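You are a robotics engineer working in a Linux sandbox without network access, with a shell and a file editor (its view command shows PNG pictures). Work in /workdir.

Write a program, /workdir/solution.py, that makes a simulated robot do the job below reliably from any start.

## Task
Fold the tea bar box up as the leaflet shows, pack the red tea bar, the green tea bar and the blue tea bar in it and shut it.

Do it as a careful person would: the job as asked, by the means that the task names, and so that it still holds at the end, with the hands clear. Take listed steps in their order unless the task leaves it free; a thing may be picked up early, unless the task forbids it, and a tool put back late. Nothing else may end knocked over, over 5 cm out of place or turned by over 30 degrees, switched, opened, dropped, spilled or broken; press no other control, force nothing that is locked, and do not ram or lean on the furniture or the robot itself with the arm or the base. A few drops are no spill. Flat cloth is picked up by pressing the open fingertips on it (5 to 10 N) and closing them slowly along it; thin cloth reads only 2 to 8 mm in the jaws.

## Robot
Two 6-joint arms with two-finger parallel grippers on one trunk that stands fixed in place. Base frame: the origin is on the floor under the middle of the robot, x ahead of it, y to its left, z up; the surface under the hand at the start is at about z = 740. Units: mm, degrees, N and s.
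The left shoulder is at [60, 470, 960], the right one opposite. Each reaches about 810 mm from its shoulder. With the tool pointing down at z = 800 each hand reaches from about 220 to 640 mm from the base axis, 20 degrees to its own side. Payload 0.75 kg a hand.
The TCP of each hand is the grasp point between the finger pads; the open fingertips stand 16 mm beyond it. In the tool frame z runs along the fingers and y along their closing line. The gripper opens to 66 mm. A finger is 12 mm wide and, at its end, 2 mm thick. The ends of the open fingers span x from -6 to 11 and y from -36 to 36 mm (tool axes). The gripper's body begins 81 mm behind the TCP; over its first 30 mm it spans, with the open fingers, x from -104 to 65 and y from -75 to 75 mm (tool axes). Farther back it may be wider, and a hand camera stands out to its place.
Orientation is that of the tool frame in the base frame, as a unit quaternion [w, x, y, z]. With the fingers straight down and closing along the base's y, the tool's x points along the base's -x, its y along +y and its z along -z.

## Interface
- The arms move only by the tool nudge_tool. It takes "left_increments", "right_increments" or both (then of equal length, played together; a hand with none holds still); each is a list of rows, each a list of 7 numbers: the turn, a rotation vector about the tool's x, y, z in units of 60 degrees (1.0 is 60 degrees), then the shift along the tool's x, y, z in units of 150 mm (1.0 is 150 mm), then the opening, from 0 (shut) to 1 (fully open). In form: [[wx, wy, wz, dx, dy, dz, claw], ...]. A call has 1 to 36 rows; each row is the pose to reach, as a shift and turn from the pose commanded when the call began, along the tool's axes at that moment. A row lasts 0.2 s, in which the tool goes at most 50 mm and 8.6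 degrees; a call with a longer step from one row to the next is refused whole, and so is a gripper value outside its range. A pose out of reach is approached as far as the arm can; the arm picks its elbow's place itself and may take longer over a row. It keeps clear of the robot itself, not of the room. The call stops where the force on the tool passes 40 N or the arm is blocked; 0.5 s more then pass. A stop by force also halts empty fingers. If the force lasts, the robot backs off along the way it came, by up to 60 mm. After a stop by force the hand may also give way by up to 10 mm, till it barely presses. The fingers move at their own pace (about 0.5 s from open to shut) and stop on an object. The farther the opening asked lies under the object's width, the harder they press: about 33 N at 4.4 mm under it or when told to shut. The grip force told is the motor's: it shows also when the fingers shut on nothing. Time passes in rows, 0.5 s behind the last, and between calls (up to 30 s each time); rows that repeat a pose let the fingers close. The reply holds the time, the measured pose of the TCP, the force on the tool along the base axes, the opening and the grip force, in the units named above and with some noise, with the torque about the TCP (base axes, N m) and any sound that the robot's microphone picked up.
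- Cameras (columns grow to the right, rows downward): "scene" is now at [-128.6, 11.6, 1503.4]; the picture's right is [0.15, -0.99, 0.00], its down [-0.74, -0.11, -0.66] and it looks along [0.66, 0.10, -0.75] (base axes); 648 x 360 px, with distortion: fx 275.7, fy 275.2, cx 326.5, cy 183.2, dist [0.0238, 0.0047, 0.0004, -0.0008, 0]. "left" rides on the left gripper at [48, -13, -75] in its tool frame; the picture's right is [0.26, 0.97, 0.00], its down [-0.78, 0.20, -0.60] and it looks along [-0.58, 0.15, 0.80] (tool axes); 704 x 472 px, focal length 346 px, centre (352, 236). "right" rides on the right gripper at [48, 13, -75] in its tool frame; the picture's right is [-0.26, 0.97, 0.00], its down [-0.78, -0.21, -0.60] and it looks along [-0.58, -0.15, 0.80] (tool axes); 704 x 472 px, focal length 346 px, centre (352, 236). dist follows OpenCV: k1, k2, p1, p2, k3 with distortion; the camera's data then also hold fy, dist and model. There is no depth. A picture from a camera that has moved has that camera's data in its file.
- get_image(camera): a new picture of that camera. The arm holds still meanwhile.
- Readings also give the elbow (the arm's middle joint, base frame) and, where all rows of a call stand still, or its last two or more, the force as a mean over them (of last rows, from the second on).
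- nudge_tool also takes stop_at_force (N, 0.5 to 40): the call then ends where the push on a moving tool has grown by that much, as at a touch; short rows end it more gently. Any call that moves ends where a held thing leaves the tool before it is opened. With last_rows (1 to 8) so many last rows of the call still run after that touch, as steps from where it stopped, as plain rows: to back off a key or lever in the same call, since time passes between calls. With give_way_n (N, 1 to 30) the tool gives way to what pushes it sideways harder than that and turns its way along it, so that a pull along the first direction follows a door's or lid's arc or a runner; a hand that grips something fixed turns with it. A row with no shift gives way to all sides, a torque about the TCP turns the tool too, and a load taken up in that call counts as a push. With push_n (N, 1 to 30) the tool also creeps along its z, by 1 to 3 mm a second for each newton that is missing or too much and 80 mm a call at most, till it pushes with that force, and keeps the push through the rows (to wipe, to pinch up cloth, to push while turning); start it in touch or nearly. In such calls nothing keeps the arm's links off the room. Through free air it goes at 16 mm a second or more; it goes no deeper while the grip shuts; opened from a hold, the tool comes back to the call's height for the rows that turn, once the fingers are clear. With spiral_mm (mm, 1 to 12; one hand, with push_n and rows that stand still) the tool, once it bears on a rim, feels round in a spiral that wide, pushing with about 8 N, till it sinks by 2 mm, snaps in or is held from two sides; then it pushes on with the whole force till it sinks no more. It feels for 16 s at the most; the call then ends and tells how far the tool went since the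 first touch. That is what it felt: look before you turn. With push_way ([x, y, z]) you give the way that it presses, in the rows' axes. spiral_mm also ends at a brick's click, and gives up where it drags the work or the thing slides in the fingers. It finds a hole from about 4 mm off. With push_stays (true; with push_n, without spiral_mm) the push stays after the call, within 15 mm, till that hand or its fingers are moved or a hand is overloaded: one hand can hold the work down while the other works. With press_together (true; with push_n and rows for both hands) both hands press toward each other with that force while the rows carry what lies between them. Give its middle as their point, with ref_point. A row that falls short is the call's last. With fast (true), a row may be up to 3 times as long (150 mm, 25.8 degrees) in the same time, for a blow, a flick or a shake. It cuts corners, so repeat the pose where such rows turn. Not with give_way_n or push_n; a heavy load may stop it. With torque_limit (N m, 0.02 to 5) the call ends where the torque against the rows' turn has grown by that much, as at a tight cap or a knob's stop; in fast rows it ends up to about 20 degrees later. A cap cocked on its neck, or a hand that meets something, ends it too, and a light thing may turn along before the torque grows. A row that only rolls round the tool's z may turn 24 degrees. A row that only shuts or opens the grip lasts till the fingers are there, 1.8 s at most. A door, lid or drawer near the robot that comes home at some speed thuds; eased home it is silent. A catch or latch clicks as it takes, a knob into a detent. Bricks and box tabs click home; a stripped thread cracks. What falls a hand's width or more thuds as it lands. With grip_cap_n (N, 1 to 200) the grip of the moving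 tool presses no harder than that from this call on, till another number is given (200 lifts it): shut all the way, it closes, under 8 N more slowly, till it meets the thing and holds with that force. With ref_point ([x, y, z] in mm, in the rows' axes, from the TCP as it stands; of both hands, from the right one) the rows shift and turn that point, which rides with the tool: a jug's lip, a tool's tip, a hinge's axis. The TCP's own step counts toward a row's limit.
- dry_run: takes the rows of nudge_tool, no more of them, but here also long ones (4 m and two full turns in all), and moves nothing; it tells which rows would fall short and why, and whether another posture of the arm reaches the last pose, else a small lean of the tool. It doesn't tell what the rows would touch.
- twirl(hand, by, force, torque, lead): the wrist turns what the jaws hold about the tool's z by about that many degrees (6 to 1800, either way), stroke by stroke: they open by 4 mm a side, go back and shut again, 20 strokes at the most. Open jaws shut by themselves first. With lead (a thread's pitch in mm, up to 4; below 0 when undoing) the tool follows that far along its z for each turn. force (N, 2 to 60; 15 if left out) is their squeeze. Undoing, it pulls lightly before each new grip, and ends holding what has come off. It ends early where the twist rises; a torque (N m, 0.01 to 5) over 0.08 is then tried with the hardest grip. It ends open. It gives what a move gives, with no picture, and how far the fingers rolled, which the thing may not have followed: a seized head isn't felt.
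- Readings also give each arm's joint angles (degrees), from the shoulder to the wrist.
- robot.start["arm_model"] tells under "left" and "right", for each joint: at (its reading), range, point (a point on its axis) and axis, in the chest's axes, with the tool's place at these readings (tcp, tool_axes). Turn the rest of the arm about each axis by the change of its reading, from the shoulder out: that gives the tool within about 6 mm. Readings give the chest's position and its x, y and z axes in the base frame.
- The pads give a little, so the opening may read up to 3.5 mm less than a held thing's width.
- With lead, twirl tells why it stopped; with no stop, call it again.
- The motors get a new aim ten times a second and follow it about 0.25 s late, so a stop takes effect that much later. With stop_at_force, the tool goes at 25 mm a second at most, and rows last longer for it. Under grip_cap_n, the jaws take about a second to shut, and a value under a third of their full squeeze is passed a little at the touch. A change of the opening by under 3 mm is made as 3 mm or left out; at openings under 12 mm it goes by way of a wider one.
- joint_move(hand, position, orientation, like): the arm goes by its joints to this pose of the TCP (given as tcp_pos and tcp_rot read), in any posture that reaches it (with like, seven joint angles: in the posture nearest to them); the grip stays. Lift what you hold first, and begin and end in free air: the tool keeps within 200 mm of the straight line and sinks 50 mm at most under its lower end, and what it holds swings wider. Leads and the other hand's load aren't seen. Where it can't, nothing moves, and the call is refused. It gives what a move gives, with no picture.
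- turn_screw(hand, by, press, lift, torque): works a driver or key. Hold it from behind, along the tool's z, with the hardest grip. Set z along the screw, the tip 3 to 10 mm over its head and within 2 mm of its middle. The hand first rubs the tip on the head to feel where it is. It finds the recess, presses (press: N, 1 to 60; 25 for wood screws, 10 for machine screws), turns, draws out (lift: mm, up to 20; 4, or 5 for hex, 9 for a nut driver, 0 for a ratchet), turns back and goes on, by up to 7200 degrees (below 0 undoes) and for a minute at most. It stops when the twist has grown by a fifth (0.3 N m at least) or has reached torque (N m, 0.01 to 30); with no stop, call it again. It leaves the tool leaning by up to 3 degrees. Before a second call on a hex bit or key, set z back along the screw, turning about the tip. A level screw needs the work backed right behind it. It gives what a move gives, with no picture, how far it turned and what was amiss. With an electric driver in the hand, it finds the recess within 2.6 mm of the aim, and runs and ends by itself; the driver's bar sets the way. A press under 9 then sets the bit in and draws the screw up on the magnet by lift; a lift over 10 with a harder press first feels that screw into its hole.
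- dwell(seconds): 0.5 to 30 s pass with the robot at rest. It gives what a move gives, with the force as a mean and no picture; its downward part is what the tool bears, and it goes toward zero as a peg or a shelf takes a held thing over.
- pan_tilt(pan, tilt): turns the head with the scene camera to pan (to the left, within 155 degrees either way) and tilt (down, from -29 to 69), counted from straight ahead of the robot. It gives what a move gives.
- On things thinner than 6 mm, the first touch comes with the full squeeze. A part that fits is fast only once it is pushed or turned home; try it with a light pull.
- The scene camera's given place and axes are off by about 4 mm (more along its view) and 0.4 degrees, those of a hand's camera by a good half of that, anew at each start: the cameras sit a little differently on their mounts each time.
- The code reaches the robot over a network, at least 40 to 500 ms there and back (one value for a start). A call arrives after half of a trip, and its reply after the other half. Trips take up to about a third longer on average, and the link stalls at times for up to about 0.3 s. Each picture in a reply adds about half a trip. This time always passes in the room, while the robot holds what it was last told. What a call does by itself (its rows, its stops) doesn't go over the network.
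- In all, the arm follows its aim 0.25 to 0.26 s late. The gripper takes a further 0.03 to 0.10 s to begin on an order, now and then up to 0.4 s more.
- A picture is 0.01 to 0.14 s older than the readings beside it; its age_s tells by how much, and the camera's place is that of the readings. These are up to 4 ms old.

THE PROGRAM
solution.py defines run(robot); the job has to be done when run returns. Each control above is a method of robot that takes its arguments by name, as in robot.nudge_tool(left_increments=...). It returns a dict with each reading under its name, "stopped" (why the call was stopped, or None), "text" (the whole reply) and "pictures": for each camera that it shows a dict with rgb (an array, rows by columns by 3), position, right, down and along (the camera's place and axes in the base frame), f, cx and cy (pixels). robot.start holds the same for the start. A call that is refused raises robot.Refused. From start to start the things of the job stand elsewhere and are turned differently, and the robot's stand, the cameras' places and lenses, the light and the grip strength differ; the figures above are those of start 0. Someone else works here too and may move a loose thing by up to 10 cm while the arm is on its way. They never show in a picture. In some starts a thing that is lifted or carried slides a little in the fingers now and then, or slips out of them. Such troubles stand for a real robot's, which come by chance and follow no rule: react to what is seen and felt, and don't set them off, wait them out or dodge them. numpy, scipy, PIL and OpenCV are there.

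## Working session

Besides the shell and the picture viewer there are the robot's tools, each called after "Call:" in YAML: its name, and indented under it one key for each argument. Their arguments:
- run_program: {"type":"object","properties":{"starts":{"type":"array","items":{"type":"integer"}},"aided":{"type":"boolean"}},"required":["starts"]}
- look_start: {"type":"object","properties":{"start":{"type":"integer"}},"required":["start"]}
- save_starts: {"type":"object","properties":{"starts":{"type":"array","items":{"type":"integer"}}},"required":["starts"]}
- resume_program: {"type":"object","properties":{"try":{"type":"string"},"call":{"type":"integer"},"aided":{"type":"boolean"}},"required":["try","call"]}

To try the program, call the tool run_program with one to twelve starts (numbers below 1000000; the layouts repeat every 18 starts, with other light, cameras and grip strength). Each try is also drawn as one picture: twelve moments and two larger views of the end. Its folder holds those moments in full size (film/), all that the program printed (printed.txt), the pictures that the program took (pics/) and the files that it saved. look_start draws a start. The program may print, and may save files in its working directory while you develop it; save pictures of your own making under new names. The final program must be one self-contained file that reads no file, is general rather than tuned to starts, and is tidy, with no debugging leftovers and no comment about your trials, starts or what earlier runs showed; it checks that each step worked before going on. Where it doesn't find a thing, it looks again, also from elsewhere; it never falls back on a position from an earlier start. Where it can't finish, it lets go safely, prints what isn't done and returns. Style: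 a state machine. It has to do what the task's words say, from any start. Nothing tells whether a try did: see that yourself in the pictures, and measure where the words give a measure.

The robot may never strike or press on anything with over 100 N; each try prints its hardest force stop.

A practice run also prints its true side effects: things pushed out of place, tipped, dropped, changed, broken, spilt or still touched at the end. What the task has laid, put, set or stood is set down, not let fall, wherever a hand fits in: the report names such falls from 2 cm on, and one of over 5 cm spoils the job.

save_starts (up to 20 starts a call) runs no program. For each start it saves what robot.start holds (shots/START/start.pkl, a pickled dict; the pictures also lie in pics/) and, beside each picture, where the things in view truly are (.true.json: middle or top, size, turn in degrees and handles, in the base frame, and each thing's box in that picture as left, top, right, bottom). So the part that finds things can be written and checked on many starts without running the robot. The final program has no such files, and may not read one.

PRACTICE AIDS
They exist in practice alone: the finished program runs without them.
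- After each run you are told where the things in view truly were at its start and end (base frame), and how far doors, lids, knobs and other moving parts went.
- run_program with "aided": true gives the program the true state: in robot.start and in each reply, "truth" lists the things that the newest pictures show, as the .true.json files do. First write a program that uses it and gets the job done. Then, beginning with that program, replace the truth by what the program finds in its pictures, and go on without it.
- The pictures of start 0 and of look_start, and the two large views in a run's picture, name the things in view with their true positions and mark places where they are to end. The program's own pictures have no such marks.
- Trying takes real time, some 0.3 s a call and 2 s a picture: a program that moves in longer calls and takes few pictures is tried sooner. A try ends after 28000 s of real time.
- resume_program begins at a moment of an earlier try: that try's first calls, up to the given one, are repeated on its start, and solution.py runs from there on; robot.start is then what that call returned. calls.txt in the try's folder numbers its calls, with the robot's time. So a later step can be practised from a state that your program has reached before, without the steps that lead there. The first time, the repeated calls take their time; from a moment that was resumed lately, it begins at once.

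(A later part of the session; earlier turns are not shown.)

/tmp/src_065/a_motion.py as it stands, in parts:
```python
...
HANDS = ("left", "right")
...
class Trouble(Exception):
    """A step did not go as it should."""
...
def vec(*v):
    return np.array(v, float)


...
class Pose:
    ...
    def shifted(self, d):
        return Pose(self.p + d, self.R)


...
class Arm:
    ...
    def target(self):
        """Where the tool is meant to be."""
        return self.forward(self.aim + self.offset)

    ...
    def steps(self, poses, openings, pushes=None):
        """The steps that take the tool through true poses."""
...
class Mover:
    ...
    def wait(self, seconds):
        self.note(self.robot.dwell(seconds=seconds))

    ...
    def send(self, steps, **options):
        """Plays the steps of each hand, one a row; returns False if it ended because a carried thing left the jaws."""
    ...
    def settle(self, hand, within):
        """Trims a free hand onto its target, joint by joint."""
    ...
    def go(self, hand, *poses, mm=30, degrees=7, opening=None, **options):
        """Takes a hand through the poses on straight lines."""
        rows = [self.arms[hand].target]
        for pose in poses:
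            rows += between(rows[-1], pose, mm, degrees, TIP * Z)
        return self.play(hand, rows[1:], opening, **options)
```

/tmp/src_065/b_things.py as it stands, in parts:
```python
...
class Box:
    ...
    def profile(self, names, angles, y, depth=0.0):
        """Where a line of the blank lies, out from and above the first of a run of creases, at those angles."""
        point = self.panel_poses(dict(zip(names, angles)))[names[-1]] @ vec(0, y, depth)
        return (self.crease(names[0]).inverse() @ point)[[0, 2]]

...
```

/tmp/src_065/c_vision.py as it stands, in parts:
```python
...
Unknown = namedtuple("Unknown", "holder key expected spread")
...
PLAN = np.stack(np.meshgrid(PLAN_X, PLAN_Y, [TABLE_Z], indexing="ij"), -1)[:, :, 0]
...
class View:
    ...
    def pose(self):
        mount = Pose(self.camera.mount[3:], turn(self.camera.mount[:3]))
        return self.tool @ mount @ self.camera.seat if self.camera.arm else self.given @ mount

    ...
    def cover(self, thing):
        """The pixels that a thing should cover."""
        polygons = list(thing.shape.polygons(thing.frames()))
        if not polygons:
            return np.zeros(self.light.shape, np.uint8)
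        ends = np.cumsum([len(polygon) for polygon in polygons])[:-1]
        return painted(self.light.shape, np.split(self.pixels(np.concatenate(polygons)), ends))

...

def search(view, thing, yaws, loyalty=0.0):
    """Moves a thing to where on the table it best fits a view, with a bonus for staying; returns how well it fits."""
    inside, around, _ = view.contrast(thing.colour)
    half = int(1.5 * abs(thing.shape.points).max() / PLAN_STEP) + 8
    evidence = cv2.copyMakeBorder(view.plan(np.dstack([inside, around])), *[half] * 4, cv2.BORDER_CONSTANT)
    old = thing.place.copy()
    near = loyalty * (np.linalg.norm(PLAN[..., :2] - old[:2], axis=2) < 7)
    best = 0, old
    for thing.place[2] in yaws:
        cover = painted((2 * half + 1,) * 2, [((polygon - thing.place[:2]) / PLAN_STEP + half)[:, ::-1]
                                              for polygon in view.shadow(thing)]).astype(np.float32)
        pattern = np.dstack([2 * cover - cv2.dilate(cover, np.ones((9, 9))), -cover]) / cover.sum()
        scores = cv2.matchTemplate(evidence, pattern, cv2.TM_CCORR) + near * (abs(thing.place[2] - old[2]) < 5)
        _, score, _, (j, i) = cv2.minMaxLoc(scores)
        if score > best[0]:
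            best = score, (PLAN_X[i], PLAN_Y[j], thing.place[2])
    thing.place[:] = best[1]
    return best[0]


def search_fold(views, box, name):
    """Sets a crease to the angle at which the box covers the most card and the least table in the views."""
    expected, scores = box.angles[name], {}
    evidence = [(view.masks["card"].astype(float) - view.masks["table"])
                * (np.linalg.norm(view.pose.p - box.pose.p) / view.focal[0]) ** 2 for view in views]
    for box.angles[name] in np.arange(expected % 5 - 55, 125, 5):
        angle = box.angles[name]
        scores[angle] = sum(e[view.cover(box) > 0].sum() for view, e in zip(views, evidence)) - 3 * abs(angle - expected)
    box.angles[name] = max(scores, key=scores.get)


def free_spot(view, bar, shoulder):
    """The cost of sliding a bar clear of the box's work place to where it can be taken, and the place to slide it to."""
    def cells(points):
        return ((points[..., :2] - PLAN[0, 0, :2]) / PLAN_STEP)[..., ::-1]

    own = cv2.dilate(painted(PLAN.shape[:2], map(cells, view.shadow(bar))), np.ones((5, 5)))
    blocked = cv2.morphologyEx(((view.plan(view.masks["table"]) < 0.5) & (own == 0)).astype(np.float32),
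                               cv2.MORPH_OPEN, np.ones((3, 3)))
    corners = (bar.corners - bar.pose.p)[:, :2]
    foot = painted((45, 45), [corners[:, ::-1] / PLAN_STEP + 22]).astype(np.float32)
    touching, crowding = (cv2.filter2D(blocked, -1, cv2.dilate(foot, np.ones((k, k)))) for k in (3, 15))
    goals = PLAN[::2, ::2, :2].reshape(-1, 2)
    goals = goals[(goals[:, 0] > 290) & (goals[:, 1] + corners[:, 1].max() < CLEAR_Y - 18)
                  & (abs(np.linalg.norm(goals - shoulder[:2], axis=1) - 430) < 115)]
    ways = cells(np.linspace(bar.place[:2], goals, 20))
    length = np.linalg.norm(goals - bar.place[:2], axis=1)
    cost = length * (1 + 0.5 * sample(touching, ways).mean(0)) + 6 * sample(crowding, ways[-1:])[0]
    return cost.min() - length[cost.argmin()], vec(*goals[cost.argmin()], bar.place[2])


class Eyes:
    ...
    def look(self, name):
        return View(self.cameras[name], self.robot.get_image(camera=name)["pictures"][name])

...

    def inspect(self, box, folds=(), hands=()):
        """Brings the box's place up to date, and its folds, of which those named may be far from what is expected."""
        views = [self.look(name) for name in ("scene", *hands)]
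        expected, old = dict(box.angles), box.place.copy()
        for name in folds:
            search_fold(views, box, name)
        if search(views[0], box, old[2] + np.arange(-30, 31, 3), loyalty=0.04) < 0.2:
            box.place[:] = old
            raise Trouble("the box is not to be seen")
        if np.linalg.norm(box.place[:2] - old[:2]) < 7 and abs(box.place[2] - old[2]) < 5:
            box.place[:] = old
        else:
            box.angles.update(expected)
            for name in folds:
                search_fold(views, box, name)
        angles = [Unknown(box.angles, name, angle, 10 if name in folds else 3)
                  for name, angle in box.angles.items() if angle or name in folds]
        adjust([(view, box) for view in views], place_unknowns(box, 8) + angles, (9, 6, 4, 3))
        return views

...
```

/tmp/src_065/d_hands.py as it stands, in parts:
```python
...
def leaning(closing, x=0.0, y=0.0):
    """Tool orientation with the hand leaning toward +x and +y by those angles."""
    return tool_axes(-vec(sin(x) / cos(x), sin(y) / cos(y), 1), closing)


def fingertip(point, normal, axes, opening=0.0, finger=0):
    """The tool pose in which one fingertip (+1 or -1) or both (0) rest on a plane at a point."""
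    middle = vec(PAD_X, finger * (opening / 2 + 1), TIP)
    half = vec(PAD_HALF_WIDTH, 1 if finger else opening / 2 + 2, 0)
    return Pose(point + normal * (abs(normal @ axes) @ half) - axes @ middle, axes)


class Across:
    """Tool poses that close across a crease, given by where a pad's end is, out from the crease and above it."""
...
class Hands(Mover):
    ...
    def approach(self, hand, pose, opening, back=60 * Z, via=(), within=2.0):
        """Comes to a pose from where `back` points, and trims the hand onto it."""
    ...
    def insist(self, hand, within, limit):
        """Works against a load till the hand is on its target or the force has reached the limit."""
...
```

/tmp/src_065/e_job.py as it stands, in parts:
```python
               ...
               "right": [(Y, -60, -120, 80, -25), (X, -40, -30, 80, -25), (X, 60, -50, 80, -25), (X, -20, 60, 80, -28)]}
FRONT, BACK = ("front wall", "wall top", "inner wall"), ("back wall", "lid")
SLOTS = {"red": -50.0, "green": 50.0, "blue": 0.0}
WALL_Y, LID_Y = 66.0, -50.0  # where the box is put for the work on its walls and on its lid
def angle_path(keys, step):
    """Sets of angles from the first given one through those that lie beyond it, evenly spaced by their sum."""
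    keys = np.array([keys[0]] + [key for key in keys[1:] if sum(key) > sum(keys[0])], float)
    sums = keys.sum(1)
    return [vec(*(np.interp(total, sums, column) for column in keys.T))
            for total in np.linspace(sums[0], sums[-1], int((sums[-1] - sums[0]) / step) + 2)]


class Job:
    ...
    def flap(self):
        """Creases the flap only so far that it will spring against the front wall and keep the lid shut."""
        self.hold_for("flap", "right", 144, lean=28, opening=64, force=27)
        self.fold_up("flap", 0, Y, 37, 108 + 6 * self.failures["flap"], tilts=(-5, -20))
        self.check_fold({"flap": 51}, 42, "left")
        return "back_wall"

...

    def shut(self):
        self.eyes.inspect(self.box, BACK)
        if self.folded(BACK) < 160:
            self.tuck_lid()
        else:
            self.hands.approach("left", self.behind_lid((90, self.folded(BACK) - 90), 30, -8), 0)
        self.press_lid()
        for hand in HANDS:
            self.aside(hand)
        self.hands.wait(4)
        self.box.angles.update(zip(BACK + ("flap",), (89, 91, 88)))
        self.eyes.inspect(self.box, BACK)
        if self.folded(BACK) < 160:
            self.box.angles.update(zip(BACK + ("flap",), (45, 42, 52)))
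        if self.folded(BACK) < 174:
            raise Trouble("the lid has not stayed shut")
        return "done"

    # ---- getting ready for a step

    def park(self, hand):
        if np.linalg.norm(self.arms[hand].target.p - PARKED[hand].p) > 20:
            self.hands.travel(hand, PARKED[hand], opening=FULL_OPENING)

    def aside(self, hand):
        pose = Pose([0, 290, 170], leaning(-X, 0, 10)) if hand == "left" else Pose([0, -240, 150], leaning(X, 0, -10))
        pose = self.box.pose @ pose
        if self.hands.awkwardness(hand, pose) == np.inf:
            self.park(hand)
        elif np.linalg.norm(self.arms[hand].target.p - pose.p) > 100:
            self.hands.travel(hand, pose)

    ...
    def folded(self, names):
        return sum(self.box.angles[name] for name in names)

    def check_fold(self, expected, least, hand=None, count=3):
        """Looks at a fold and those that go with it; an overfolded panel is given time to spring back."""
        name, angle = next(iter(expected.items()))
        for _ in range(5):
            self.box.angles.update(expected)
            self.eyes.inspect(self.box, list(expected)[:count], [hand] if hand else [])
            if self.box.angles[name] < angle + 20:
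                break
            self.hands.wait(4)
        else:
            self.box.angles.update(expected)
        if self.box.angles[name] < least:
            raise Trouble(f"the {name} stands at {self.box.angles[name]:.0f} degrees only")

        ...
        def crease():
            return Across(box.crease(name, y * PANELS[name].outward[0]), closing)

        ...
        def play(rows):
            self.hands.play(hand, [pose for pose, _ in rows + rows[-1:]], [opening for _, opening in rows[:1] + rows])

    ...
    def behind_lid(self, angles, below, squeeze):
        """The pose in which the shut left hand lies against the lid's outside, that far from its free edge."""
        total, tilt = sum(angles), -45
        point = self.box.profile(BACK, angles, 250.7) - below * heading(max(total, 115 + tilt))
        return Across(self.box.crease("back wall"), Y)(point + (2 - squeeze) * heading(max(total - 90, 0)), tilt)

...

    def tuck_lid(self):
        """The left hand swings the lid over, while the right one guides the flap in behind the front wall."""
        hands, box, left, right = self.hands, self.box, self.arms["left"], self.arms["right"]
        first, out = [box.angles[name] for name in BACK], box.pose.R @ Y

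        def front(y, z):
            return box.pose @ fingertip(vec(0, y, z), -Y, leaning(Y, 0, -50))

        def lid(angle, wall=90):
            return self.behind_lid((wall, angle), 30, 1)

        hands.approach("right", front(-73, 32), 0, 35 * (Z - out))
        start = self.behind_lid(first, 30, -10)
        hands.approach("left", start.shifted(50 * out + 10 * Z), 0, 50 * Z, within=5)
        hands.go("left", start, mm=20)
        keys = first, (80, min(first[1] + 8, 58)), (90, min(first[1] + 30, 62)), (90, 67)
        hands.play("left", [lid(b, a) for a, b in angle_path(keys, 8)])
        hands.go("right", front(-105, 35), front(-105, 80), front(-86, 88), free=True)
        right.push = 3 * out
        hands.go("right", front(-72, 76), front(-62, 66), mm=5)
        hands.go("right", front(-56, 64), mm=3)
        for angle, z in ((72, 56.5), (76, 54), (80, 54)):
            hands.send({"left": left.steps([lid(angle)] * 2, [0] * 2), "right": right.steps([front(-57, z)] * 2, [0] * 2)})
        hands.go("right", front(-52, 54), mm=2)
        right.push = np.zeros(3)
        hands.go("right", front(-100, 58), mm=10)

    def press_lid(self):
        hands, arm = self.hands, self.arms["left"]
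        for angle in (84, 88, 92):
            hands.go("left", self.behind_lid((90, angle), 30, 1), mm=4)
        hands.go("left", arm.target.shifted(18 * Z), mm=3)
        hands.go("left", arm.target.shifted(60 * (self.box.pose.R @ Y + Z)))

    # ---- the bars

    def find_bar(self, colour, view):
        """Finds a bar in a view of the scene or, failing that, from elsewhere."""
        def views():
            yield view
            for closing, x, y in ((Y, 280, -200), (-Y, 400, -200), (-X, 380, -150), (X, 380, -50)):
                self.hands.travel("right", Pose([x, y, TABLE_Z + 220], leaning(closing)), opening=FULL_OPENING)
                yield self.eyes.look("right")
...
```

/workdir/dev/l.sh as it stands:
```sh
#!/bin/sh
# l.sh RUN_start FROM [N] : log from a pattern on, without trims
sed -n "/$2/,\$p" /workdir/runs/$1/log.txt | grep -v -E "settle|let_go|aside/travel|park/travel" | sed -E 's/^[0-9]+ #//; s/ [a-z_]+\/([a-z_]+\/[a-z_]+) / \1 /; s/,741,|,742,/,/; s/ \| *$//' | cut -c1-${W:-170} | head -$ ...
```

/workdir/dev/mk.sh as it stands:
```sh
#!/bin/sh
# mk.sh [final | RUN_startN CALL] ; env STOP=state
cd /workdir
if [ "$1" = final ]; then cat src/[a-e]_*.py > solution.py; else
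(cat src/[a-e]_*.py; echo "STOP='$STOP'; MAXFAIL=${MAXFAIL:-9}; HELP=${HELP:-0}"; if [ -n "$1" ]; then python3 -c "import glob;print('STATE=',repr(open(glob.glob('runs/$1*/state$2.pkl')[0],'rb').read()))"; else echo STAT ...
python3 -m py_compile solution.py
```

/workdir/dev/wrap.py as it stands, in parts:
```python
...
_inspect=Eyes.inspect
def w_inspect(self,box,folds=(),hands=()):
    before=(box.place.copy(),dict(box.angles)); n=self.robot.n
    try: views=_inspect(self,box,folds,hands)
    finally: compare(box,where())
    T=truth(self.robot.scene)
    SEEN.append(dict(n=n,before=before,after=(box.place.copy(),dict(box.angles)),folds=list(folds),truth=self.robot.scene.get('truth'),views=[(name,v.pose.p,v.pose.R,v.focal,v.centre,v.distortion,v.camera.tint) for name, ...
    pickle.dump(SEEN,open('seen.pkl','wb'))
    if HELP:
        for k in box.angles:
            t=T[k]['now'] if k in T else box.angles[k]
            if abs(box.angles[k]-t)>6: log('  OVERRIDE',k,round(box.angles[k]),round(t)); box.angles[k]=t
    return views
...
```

```bash
cd /workdir; python3 - <<'EOF'
import re
p='src/c_vision.py'; s=open(p).read()
old=s[s.index('def search_fold(views, box, name):'):s.index('def free_spot(')]
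new='''def search_folds(views, box, choices):
    """Takes the one of the choices of angles with which the box covers the most card and the least table."""
    expected = dict(box.angles)
    evidence = [(view.masks["card"].astype(float) - view.masks["table"])
                * (np.linalg.norm(view.pose.p - box.pose.p) / view.focal[0]) ** 2 for view in views]

    def score(angles):
        box.angles.update(angles)
        return sum(e[view.cover(box) > 0].sum() for view, e in zip(views, evidence)) \\
            - 3 * sum(abs(angle - expected[name]) for name, angle in angles.items())

    box.angles.update(max(choices, key=score))


'''
s=s.replace(old,new)
s=s.replace('''    near = loyalty * (np.linalg.norm(PLAN[..., :2] - old[:2], axis=2) < 7)
    best = 0, old
''','''    shift = np.linalg.norm(PLAN[..., :2] - old[:2], axis=2)
    best = 0, old
''')
s=s.replace('''        scores = cv2.matchTemplate(evidence, pattern, cv2.TM_CCORR) + near * (abs(thing.place[2] - old[2]) < 5)
''','''        scores = cv2.matchTemplate(evidence, pattern, cv2.TM_CCORR) * (shift < within)
        scores += loyalty * (shift < 7) * (abs(thing.place[2] - old[2]) < 5)
''')
s=s.replace('def search(view, thing, yaws, loyalty=0.0):','def search(view, thing, yaws, loyalty=0.0, within=np.inf):')
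old=s[s.index('    def inspect(self, box, folds=(), hands=()):'):s.index('        angles = [Unknown(box.angles, name, angle, 10')]
new='''    def inspect(self, box, folds=(), hands=(), shapes=()):
        """Brings the box's place up to date, and its folds, of which those named may be far from what is expected:
        each by itself, or together as one of the given shapes."""
        views = [self.look(name) for name in ("scene", *hands)]
        expected, old = dict(box.angles), box.place.copy()
        searches = [[dict(zip(folds, shape)) for shape in shapes]] if len(shapes) else \\
            [[{name: angle} for angle in np.arange(expected[name] % 5 - 55, 125, 5)] for name in folds]
        for choices in searches:
            search_folds(views, box, choices)
        if search(views[0], box, old[2] + np.arange(-30, 31, 3), loyalty=0.04, within=190) < 0.2:
            box.place[:] = old
            raise Trouble("the box is not to be seen")
        if np.linalg.norm(box.place[:2] - old[:2]) < 7 and abs(box.place[2] - old[2]) < 5:
            box.place[:] = old
        else:
            box.angles.update(expected)
            for choices in searches:
                search_folds(views, box, choices)
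'''
s=s.replace(old,new)
open(p,'w').write(s)

p='src/e_job.py'; s=open(p).read()
s=s.replace('''FRONT, BACK = ("front wall", "wall top", "inner wall"), ("back wall", "lid")
''','''FRONT, BACK, LID = ("front wall", "wall top", "inner wall"), ("back wall", "lid"), ("back wall", "lid", "flap")
LID_SHAPES = (30, 0, 52), (42, 6, 52), (51, 51, 48), (80, 62, 52), (87, 80, 80), (88, 94, 86)  # from open to shut
''')
old=s[s.index('    def shut(self):'):s.index('    # ---- getting ready for a step')]
new='''    def shut(self):
        if self.lid_angle() < 160:
            self.tuck_lid()
        else:
            self.hands.approach("left", *self.on_lid(89, self.folded(BACK) - 95), 50 * Z + 30 * Y)
        self.press_lid()
        for hand in HANDS:
            self.aside(hand)
        self.hands.wait(4)
        self.box.angles.update(zip(LID, LID_SHAPES[-1]))
        if self.lid_angle() < 174:
            raise Trouble("the lid has not stayed shut")
        return "done"

'''
s=s.replace(old,new)
s=s.replace('''    def check_fold(self,''','''    def lid_angle(self):
        """Looks how far the lid has swung; at 180 degrees it is shut."""
        self.eyes.inspect(self.box, LID, shapes=angle_path(LID_SHAPES, 7))
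        return self.folded(BACK)

    def check_fold(self,''')
old=s[s.index('    def tuck_lid(self):'):s.index('    # ---- the bars')]
new='''    def on_lid(self, wall, lid):
        """The left hand's pose and opening with one fingertip on the lid. Toward the end of the lid's swing the other
        fingertip lies against the back wall."""
        total = wall + lid
        line, opening = 116.6 + np.interp(total, [95, 125, 145, 182], [102, 56, 55, 62]), np.interp(total, [100, 140], [0, 64])
        point = self.box.profile(BACK, (wall, lid), line, -1)
        return Across(self.box.crease("back wall"), Y)(point, max(total - 190, -45), opening), opening

    def tuck_lid(self):
        """The left hand swings the lid over and backs the box, while the right one guides the flap in."""
        hands, box, left, right = self.hands, self.box, self.arms["left"], self.arms["right"]
        first, out, lead = [box.angles[name] for name in BACK], box.pose.R @ Y, -3.0

        def front(y, z):
            return box.pose @ fingertip(vec(0, y, z), -Y, leaning(Y, 0, -50))

        def on_flap(lid, flap):
            y, z = box.profile(LID, (89, lid, flap), 249.2 + 24)
            return front(71.6 + y + lead, z)

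        def together(rows):
            """A row is the lid's angle, the push on the lid, the right hand's pose and its push on the flap."""
            lids, weights, poses, pushes = zip(*rows)
            hands.send({"left": left.steps(*zip(*(self.on_lid(89, lid) for lid in lids)),
                                           [-w * Z - (1 + 0.5 * p) * out for w, p in zip(weights, pushes)]),
                        "right": right.steps(poses, [0] * len(rows), [p * out for p in pushes])})

        hands.approach("right", front(-73, 32), 0, 35 * (Z - out))
        start = self.behind_lid(first, 30, -10)
        hands.approach("left", start.shifted(50 * out + 10 * Z), 0, 50 * Z, within=5)
        hands.go("left", start, mm=20)
        keys = first, (80, min(first[1] + 8, 58)), (89, min(first[1] + 30, 62)), (89, 67)
        poses, openings = zip(*(self.on_lid(*angles) for angles in angle_path(keys, 6)))
        hands.play("left", poses + poses[-1:], openings[:1] + openings, [-2 * Z - out] * (len(poses) + 1))
        hands.insist("left", 2, 12)
        hands.go("right", front(-105, 35), front(-105, 95), on_flap(67, 28), free=True)
        hands.settle("right", 2)
        together((lid, 2 + 0.5 * push, on_flap(lid, flap), push) for lid, flap, push in np.linspace((67, 40, -1), (69, 106, 6), 9))
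        for _ in range(4):
            short = (left.miss - right.miss) @ out - lead
            if short < 1.2:
                break
            lead += min(short, 5)
            together([(69, 5, on_flap(69, 106), 6)])
        together((lid, 6, on_flap(lid, 106), 6) for lid in (71, 73, 75, 77))
        together((lid, 9, on_flap(77, 106).shifted(-back * out), push) for lid, back, push in ((79, 0, 6), (81, 1, 6), (83, 3, 3), (84, 8, 0)))
        hands.go("right", front(-100, 58), mm=12)

    def press_lid(self):
        hands, arm = self.hands, self.arms["left"]
        for lid, weight in ((88, 9), (92, 11), (94, 14)):
            if arm.force[2] < 20:
                hands.play("left", *zip(self.on_lid(89, lid)), [-weight * Z])
        arm.push, arm.strain = np.zeros(3), np.zeros(6)
        out = self.box.pose.R @ Y
        hands.go("left", arm.target.shifted(8 * Z), arm.target.shifted(16 * Z + 5 * out), mm=3)
        hands.go("left", arm.target.shifted(60 * (out + Z)))

'''
s=s.replace(old,new)
open(p,'w').write(s)
p='dev/wrap.py'; s=open(p).read()
s=s.replace("def w_inspect(self,box,folds=(),hands=()):","def w_inspect(self,box,folds=(),hands=(),shapes=()):").replace("views=_inspect(self,box,folds,hands)","views=_inspect(self,box,folds,hands,shapes)")
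open(p,'w').write(s)
EOF
cat dev/fake2.py; grep -n "search_fold" dev/*.py | head
```

```text
"""offline: perfect tracking and sight; reports reach and clearances"""
import pickle,sys,os,json
os.chdir('/tmp')
exec(''.join(open(f'/workdir/src/{f}.py').read() for f in('a_motion','b_things','c_vision','d_hands','e_job')))
src=open('/workdir/dev/exp.py').read(); exec(src[src.index('from scipy.spatial import cKDTree'):src.index('CLEAR={}')])
np.set_printoptions(precision=0,suppress=True)
def panel_points(box,st=7):
    out=[]; P=box.panel_poses()
    for k,p in PANELS.items():
        if k not in G:
            o=np.array(p.outline); g=np.stack(np.meshgrid(np.arange(o[:,0].min(),o[:,0].max()+1,st),np.arange(o[:,1].min(),o[:,1].max()+1,st)),-1).reshape(-1,2)
            g=g[[cv2.pointPolygonTest(o.astype('f4'),(float(a),float(b)),False)>=0 for a,b in g]]
            e=np.concatenate([np.linspace(a,b,int(np.linalg.norm(a-b)/st)+2) for a,b in zip(o,np.roll(o,1,0))]); g=np.r_[g,e]; G[k]=np.c_[g,np.full(len(g),1.5)]
        out.append(P[k]@G[k])
    return np.concatenate(out)
G={}; W={}; ROWS=[0,0]
LIM=dict(hands=20,table=20,platform=14,box=10,wrist=14,elbow=25,roll=8,leaf=5,tips=3)
def where():
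    f=sys._getframe(2); out=[]
    while f:
        if f.f_code.co_name not in('play','go','fsend','run','<module>'): out.append(f.f_code.co_name)
        f=f.f_back
    return '/'.join(out[::-1])
def fsend(self,steps,**o):
    n=max(map(len,steps.values())); w=where(); bp=panel_points(job.box); bp=bp[bp[:,2]>748]; tree=cKDTree(bp) if len(bp) else None
    ROWS[0]+=1; ROWS[1]+=len(next(iter(self.within_limits({h:p+p[-1:]*(n-len(p)) for h,p in steps.items()},o.get('fast')).values())))
    for k in range(1,n):
        cur={h:steps[h][min(k,len(steps[h])-1)] if h in steps else Step(a.aim,0,0,a.opening) for h,a in self.arms.items()}
        P={h:hand_points(a,a.forward(cur[h].q+a.offset),cur[h].opening,cur[h].q+a.offset) for h,a in self.arms.items()}
        B=np.concatenate([P[h][0][P[h][1]:] for h in steps]); F=np.concatenate([P[h][0][:P[h][1]] for h in steps])
        L=B[(abs(B[:,1]-200)<220)&(B[:,2]<1010)]
        v=dict(hands=cKDTree(P['left'][0]).query(P['right'][0],distance_upper_bound=60)[0].min(),table=B[:,2].min()-740,platform=np.hypot(np.maximum(B[:,0]-165,0),np.maximum(B[:,2]-850,0)).min(),
           box=tree.query(B,distance_upper_bound=60)[0].min() if tree else 99,wrist=min(cur[h].q[4] for h in steps),elbow=min(cur[h].q[2] for h in steps),roll=min(175-abs(cur[h].q[5]) for h in steps),
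           leaf=((job.room or 600)+.51*(L[:,2]-740)-L[:,0]).min(initial=99),tips=tree.query(F,distance_upper_bound=60)[0].min() if tree and o.get('fast') else 99)
        for key,x in v.items():
            if x<LIM[key]: W.setdefault(w,{})[key]=min(W.get(w,{}).get(key,99),round(x))
    for h in steps:
        a=self.arms[h]; a.aim,a.way,a.command,a.opening=steps[h][-1]; a.q=a.aim.copy(); a.force=-a.push; a.width=max(a.opening,37.5 if 'take' in w or 'put_in' in w else 0)
    self.clicks=2; return True
def fjump(self,h,pose):
    a=self.arms[h]; a.aim=a.inverse(pose,Arm.EASY); a.q=a.aim.copy(); a.command=pose; a.adrift=False
Mover.send=fsend; Mover.jump=fjump; Mover.note=lambda s,r:None
def scene():
    v=View(Camera(None),S['pictures']['scene']); v.camera.mount[:]=0
    t=v.masks['table']|v.masks['card']|(v.masks['dark']&(painted(v.light.shape,[v.pixels(np.array([[225,-400,740],[720,-400,740],[720,400,740],[225,400,740]]))])>0))
    for b in BARS0: t|=cv2.dilate(v.cover(b),np.ones((9,9)))>0
    for b in [*BARS.values(),job.box]: t&=v.cover(b)==0
    v.masks['table']=t; return v
Eyes.look=lambda s,n: scene() if n=='scene' else None
Eyes.find_blank=lambda s:(job.box,View(Camera(None),S['pictures']['scene']))
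Eyes.calibrate=lambda *a:None
Eyes.inspect=lambda s,*a:[scene()]
Eyes.find_bar=lambda s,c,v:BARS[c]
adjust=lambda *a:99
_put=Job.put_in
def put(s,bar):
    _put(s,bar); bar.place[:]=*(s.box.pose@vec(SLOTS[bar.colour],4,0))[:2],90
Job.put_in=put
_dp=Hands.drag_path; DP=[0]
def dp(s,h,t,spots,goal,o):
    DP[0]=t,goal; return _dp(s,h,t,spots,goal,o)
Hands.drag_path=dp
_slide=Hands.drag
def slide(s,paths,*a):
    t,goal=DP[0]; p=t.place.copy(); _slide(s,paths,*a); t.place[:]=goal; N.append(f'{t.colour}{len(paths)}{p}>{goal}')
    if t.colour!='card':
        for o in BARS.values():
            if o is not t:
                d=min(cKDTree(o.pose@o.shape.points).query(lying(q)@t.shape.points)[0].min() for q in np.linspace(p,goal,20))
                if d<22: N.append(f'(gap {d:.0f})')
Hands.drag=slide
class R:
    Refused=KeyError
    def __getattr__(s,k): return lambda **a:s.start
for n in map(int,sys.argv[2:]):
    S=R.start=pickle.load(open(f'/workdir/shots/{n}/start.pkl','rb')); T=json.load(open(f'/workdir/shots/{n}/pics/000_scene.true.json'))['things']
    B=[t for t in T if t['name']=='tea bar']; BARS={c:Bar(c,[*t['centre'][:2],t['yaw']]) for c,t in zip(SLOTS,B)}; BARS0=[Bar('red',b.place) for b in BARS.values()]
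    job=Job(R()); job.box=Box([*T[0]['centre'][:2],T[0]['yaw']]); W.clear(); N=[]; ROWS[:]=0,0
    if sys.argv[1]!='all': setattr(job,sys.argv[1],lambda:'done')
    print('==',n,end=' '); job.run(); print(' room',job.room,ROWS,*N)
    for k,v in W.items(): print('    ',k,v)
```

```bash
cd /workdir; sed -i 's/^Eyes.inspect=lambda s,\*a:\[scene()\]/Eyes.inspect=lambda s,*a,**k:[scene()]/' dev/fake2.py; python3 dev/fake2.py all 1 13 2>&1 | cut -c1-220; dev/mk.sh 065_start0 445
```

```text
== 1 Traceback (most recent call last):
  File "/workdir/dev/fake2.py", line 80, in <module>
    print('==',n,end=' '); job.run(); print(' room',job.room,ROWS,*N)
                           ~~~~~~~^^
  File "<string>", line 1107, in run
  File "<string>", line 1253, in shut
  File "<string>", line 1630, in tuck_lid
  File "<string>", line 1618, in together
TypeError: object of type 'generator' has no len()
```

```bash
cd /workdir; sed -i 's/right.steps(poses, \[0\] \* len(rows),/right.steps(poses, [0] * len(poses),/' src/e_job.py; python3 dev/fake2.py all 1 13 2>&1 | cut -c1-220; dev/mk.sh 065_start0 445
```

```text
== 1 The box is folded, packed and shut.
 room 588.0 [226, 1700] red1[ 267. -215. -123.]>[ 292. -244. -123.] blue1[ 485. -170.  144.]>[ 404. -244.  144.] (gap 18) card2[388. 113.  14.]>[382.  66.   0.] card1[382.  66.   0.]>[382. -50.   0.]
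     sides/fold_up/lever {'hands': 19}
     sides/fold_up {'hands': 18}
     front_wall/roll_front/follow {'hands': 14}
     front_wall/seat_front {'hands': 17}
     back_wall/raise_back {'box': 2}
     shut/tuck_lid/approach {'tips': 2}
     shut/tuck_lid {'box': 1}
     shut/tuck_lid/together {'box': 1}
     shut/press_lid {'box': 6}
     shut/aside/travel {'tips': 1}
== 13 The box is folded, packed and shut.
 room 504.0 [271, 2031] blue1[ 488. -203.  143.]>[ 492. -244.  143.] green1[ 337. -198. -144.]>[ 292. -244. -144.] (gap 2) card1[267.  55.  34.]>[350.  66.  34.] card2[350.  66.  34.]>[350.  66.   0.] card1[350.  66.   0
     sides/fold_up/lever {'hands': 19}
     sides/fold_up {'hands': 18}
     front_wall/roll_front/follow {'hands': 14}
     front_wall/seat_front {'hands': 17}
     back_wall/raise_back {'box': 2}
     shut/tuck_lid/approach {'tips': 2}
     shut/tuck_lid {'box': 1}
     shut/tuck_lid/together {'box': 1}
     shut/press_lid {'box': 6}
     shut/aside/travel {'tips': 1}
```

Call:
resume_program:
  try: "065_start0"
  call: 445
  aided: true

```text
start 0: the program ran to its end; ended at 824 s after 28 calls; force stops 1, the hardest at 40 N; side effects: none; picture: runs/066_start0/film.png
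truly, at the start (base frame, mm): tea bar box middle [400.0, 58.0, 741.0], turned -9.0 degrees; tea bar middle [568.0, -317.0, 749.0], turned 29.0 degrees; tea bar box inside top [400.0, 60.0, 743.0], turned -9.0 degrees; tea bar middle [413.0, -242.0, 749.0], turned 169.0 degrees; tea bar middle [632.0, -202.0, 749.0], turned -165.0 degrees; tea bar box inner wall middle [378.0, -86.0, 741.0], turned to 0.0 degrees (shut 90.0, open 0.0); tea bar box wall top middle [382.0, -61.0, 741.0], turned to -0.0 degrees (shut 90.0, open 0.0); tea bar box left side middle [292.0, 74.0, 741.0], turned to 0.0 degrees (shut 90.0, open 0.0); tea bar box front wall middle [386.0, -35.0, 741.0], turned to -0.0 degrees (shut 90.0, open 0.0); tea bar box right front ear middle [493.0, -54.0, 741.0], turned to -0.0 degrees (shut 90.0, open 0.0); tea bar box left back ear middle [306.0, 167.0, 741.0], turned to 0.0 degrees (shut 90.0, open 0.0); tea bar box left front ear middle [278.0, -21.0, 741.0], turned to -0.0 degrees (shut 90.0, open 0.0); tea bar box back wall middle [414.0, 151.0, 741.0], turned to -0.0 degrees (shut 90.0, open 0.0); tea bar box left lid wing middle [330.0, 257.0, 741.0], turned to 0.0 degrees (shut 90.0, open 0.0); tea bar box lid middle [428.0, 239.0, 741.0], turned to -0.0 degrees (shut 90.0, open 0.0); tea bar box right side middle [508.0, 42.0, 741.0], turned to 0.0 degrees (shut 90.0, open 0.0)
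truly, at the end (base frame, mm): tea bar box middle [389.0, -51.0, 741.0], turned 2.0 degrees; tea bar box inside top [389.0, -49.0, 743.0], turned 2.0 degrees; tea bar middle [436.0, -47.0, 752.0], turned 90.0 degrees; tea bar box wall top middle [391.0, -119.0, 787.0], turned to 81.4 degrees (shut 90.0, open 0.0); tea bar box front wall middle [392.0, -122.0, 764.0], turned to 89.4 degrees (shut 90.0, open 0.0); tea bar box inner wall middle [391.0, -115.0, 765.0], turned to 97.6 degrees (shut 90.0, open 0.0); tea bar box left front ear middle [333.0, -121.0, 764.0], turned to 89.6 degrees (shut 90.0, open 0.0); tea bar box lid flap middle [391.0, -111.0, 762.0], turned to 84.2 degrees (shut 90.0, open 0.0); tea bar box lid middle [389.0, -44.0, 783.0], turned to 95.4 degrees (shut 90.0, open 0.0); tea bar box back wall middle [387.0, 22.0, 764.0], turned to 87.4 degrees (shut 90.0, open 0.0); tea bar box left back ear middle [326.0, 16.0, 764.0], turned to 89.9 degrees (shut 90.0, open 0.0); tea bar box right back ear middle [448.0, 20.0, 764.0], turned to 89.9 degrees (shut 90.0, open 0.0); tea bar box left side middle [303.0, -54.0, 764.0], turned to 89.7 degrees (shut 90.0, open 0.0); tea bar box left lid wing middle [307.0, -48.0, 766.0], turned to 91.4 degrees (shut 90.0, open 0.0); tea bar box right side middle [476.0, -48.0, 764.0], turned to 90.0 degrees (shut 90.0, open 0.0); tea bar box right lid wing middle [471.0, -43.0, 766.0], turned to 91.5 degrees (shut 90.0, open 0.0)
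truly, parts that move: tea bar box inner wall turns from 90 (shut) to 0 (open) degrees: 0 at the start, 0 to 109.3 on the way, 97.6 at the end; tea bar box wall top turns from 90 (shut) to 0 (open) degrees: -0 at the start, -0 to 97.2 on the way, 81.4 at the end; tea bar box left side turns from 90 (shut) to 0 (open) degrees: 0 at the start, 0 to 136.2 on the way, 89.7 at the end; tea bar box front wall turns from 90 (shut) to 0 (open) degrees: -0 at the start, -0.1 to 91.6 on the way, 89.4 at the end; tea bar box right front ear turns from 90 (shut) to 0 (open) degrees: -0 at the start, -73.6 to 152.7 on the way, 89.6 at the end; tea bar box left back ear turns from 90 (shut) to 0 (open) degrees: 0 at the start, -3.7 to 171.2 on the way, 89.9 at the end; tea bar box left front ear turns from 90 (shut) to 0 (open) degrees: -0 at the start, -3.8 to 154 on the way, 89.6 at the end; tea bar box back wall turns from 90 (shut) to 0 (open) degrees: -0 at the start, -0.1 to 90.7 on the way, 87.4 at the end
The box is folded, packed and shut.
```

```bash
cd /workdir; ls -ld --time-style=full-iso runs/066*; W=220 dev/l.sh 066_start0 "STATE shut" 60
```

```text
drwxr-xr-x 4 agent agent 4096 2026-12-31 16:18:28.789356338 +0000 runs/066_start0
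445 STATE shut
446 SEE shut/lid_angle [388.4 -44.8   2.5] err[-1.   2.   0.5] FW=93/89 WT=79/81 IW=100/98 BW=39 L=7/5 F=53/53 NS=88/89 NFE=88/90 NBE=93 NWg=102/93 FS=93/90 FFE=87/90 FBE=92 FWg=97/92
447 tuck_lid/approach R(7,-73,38) e(5,1,6) F(-2,-1,2) w0 | FW=89 WT=81 IW=98 BW=41 L=5 NS=89 NFE=90 NBE=94 FS=90 FFE=90 FBE=92 box(389,-47,2,0) bar(339,-49,752,-88,0) bar(436,-43,752,91,0) bar(388,-48,752,91,0) 
449 tuck_lid/approach L(1,250,108) e(-1,-1,0) F(0,0,2) w0 | F=53 NWg=93 FWg=92 
450 shut/tuck_lid L(5,200,100) e(3,-1,2) F(-1,1,0) w0
451 shut/tuck_lid L(4,49,54) e(2,1,0) F(-1,2,3) w62 | BW=91 L=63 box(389,-49,2,0) 
452 tuck_lid/insist L(4,50,52) e(1,3,-2) F(-1,1,3) w62
453 tuck_lid/insist L(4,50,53) e(1,2,-2) F(0,2,2) w62
454 tuck_lid/insist L(4,49,53) e(1,1,-1) F(0,3,2) w62
455 shut/tuck_lid R(2,-74,99) e(-1,3,-2) F(-2,-1,1) w0
460 tuck_lid/together L(2,45,53) e(0,-2,-1) F(-1,5,2) w62 R(5,-59,75) e(3,0,3) F(-1,-6,3) w0 | BW=85 L=74 F=94 NBE=90 FBE=90 box(389,-51,2,0) bar(436,-46,752,91,0) 
461 tuck_lid/together L(1,44,48) e(-2,-1,-2) F(-1,4,3) w62 R(4,-60,57) e(2,1,2) F(-3,-6,1) w0 | L=82 F=96 box(389,-49,2,0) 
462 tuck_lid/together L(1,44,42) e(-2,1,-5) F(-1,3,4) w62 R(2,-70,58) e(-1,0,3) F(2,1,-2) w0 | BW=87 L=91 F=88 
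463 shut/tuck_lid R(3,-101,60) e(0,0,2) F(2,1,-2) w0
464 shut/press_lid L(1,44,39) e(-2,1,-6) F(-2,4,6) w62 | L=95 F=84 
465 shut/press_lid L(1,42,41) e(-2,0,-2) F(-2,5,9) w62 | BW=90 L=92 F=88 NBE=91 
466 shut/press_lid L(1,42,42) e(-2,-1,0) F(-4,6,14) w62
467 shut/press_lid L(0,49,55) e(-2,2,-3) F(2,-3,-1) w62 | BW=87 L=95 F=84 box(389,-51,2,0) 
468 shut/press_lid L(3,110,118) e(0,3,0) F(2,-3,-1) w62
472 SEE shut/lid_angle [388.2 -46.5   2.3] err[-1.1  4.2  0.2] FW=91/89 WT=79/81 IW=100/98 BW=86/87 L=93/95 F=86/84 NS=88/90 NFE=87/90 NBE=93/90 NWg=102 FS=93 FFE=86/90 FBE=92/90 FWg=97
!! The box is folded, packed and shut.
472 END
473 SEE end [388.2 -46.5   2.3] err[-1.1  4.2  0.2] FW=91/89 WT=79/81 IW=100/98 BW=86/87 L=93/95 F=86/84 NS=88/90 NFE=87/90 NBE=93/90 NWg=102 FS=93 FFE=86/90 FBE=92/90 FWg=97
```

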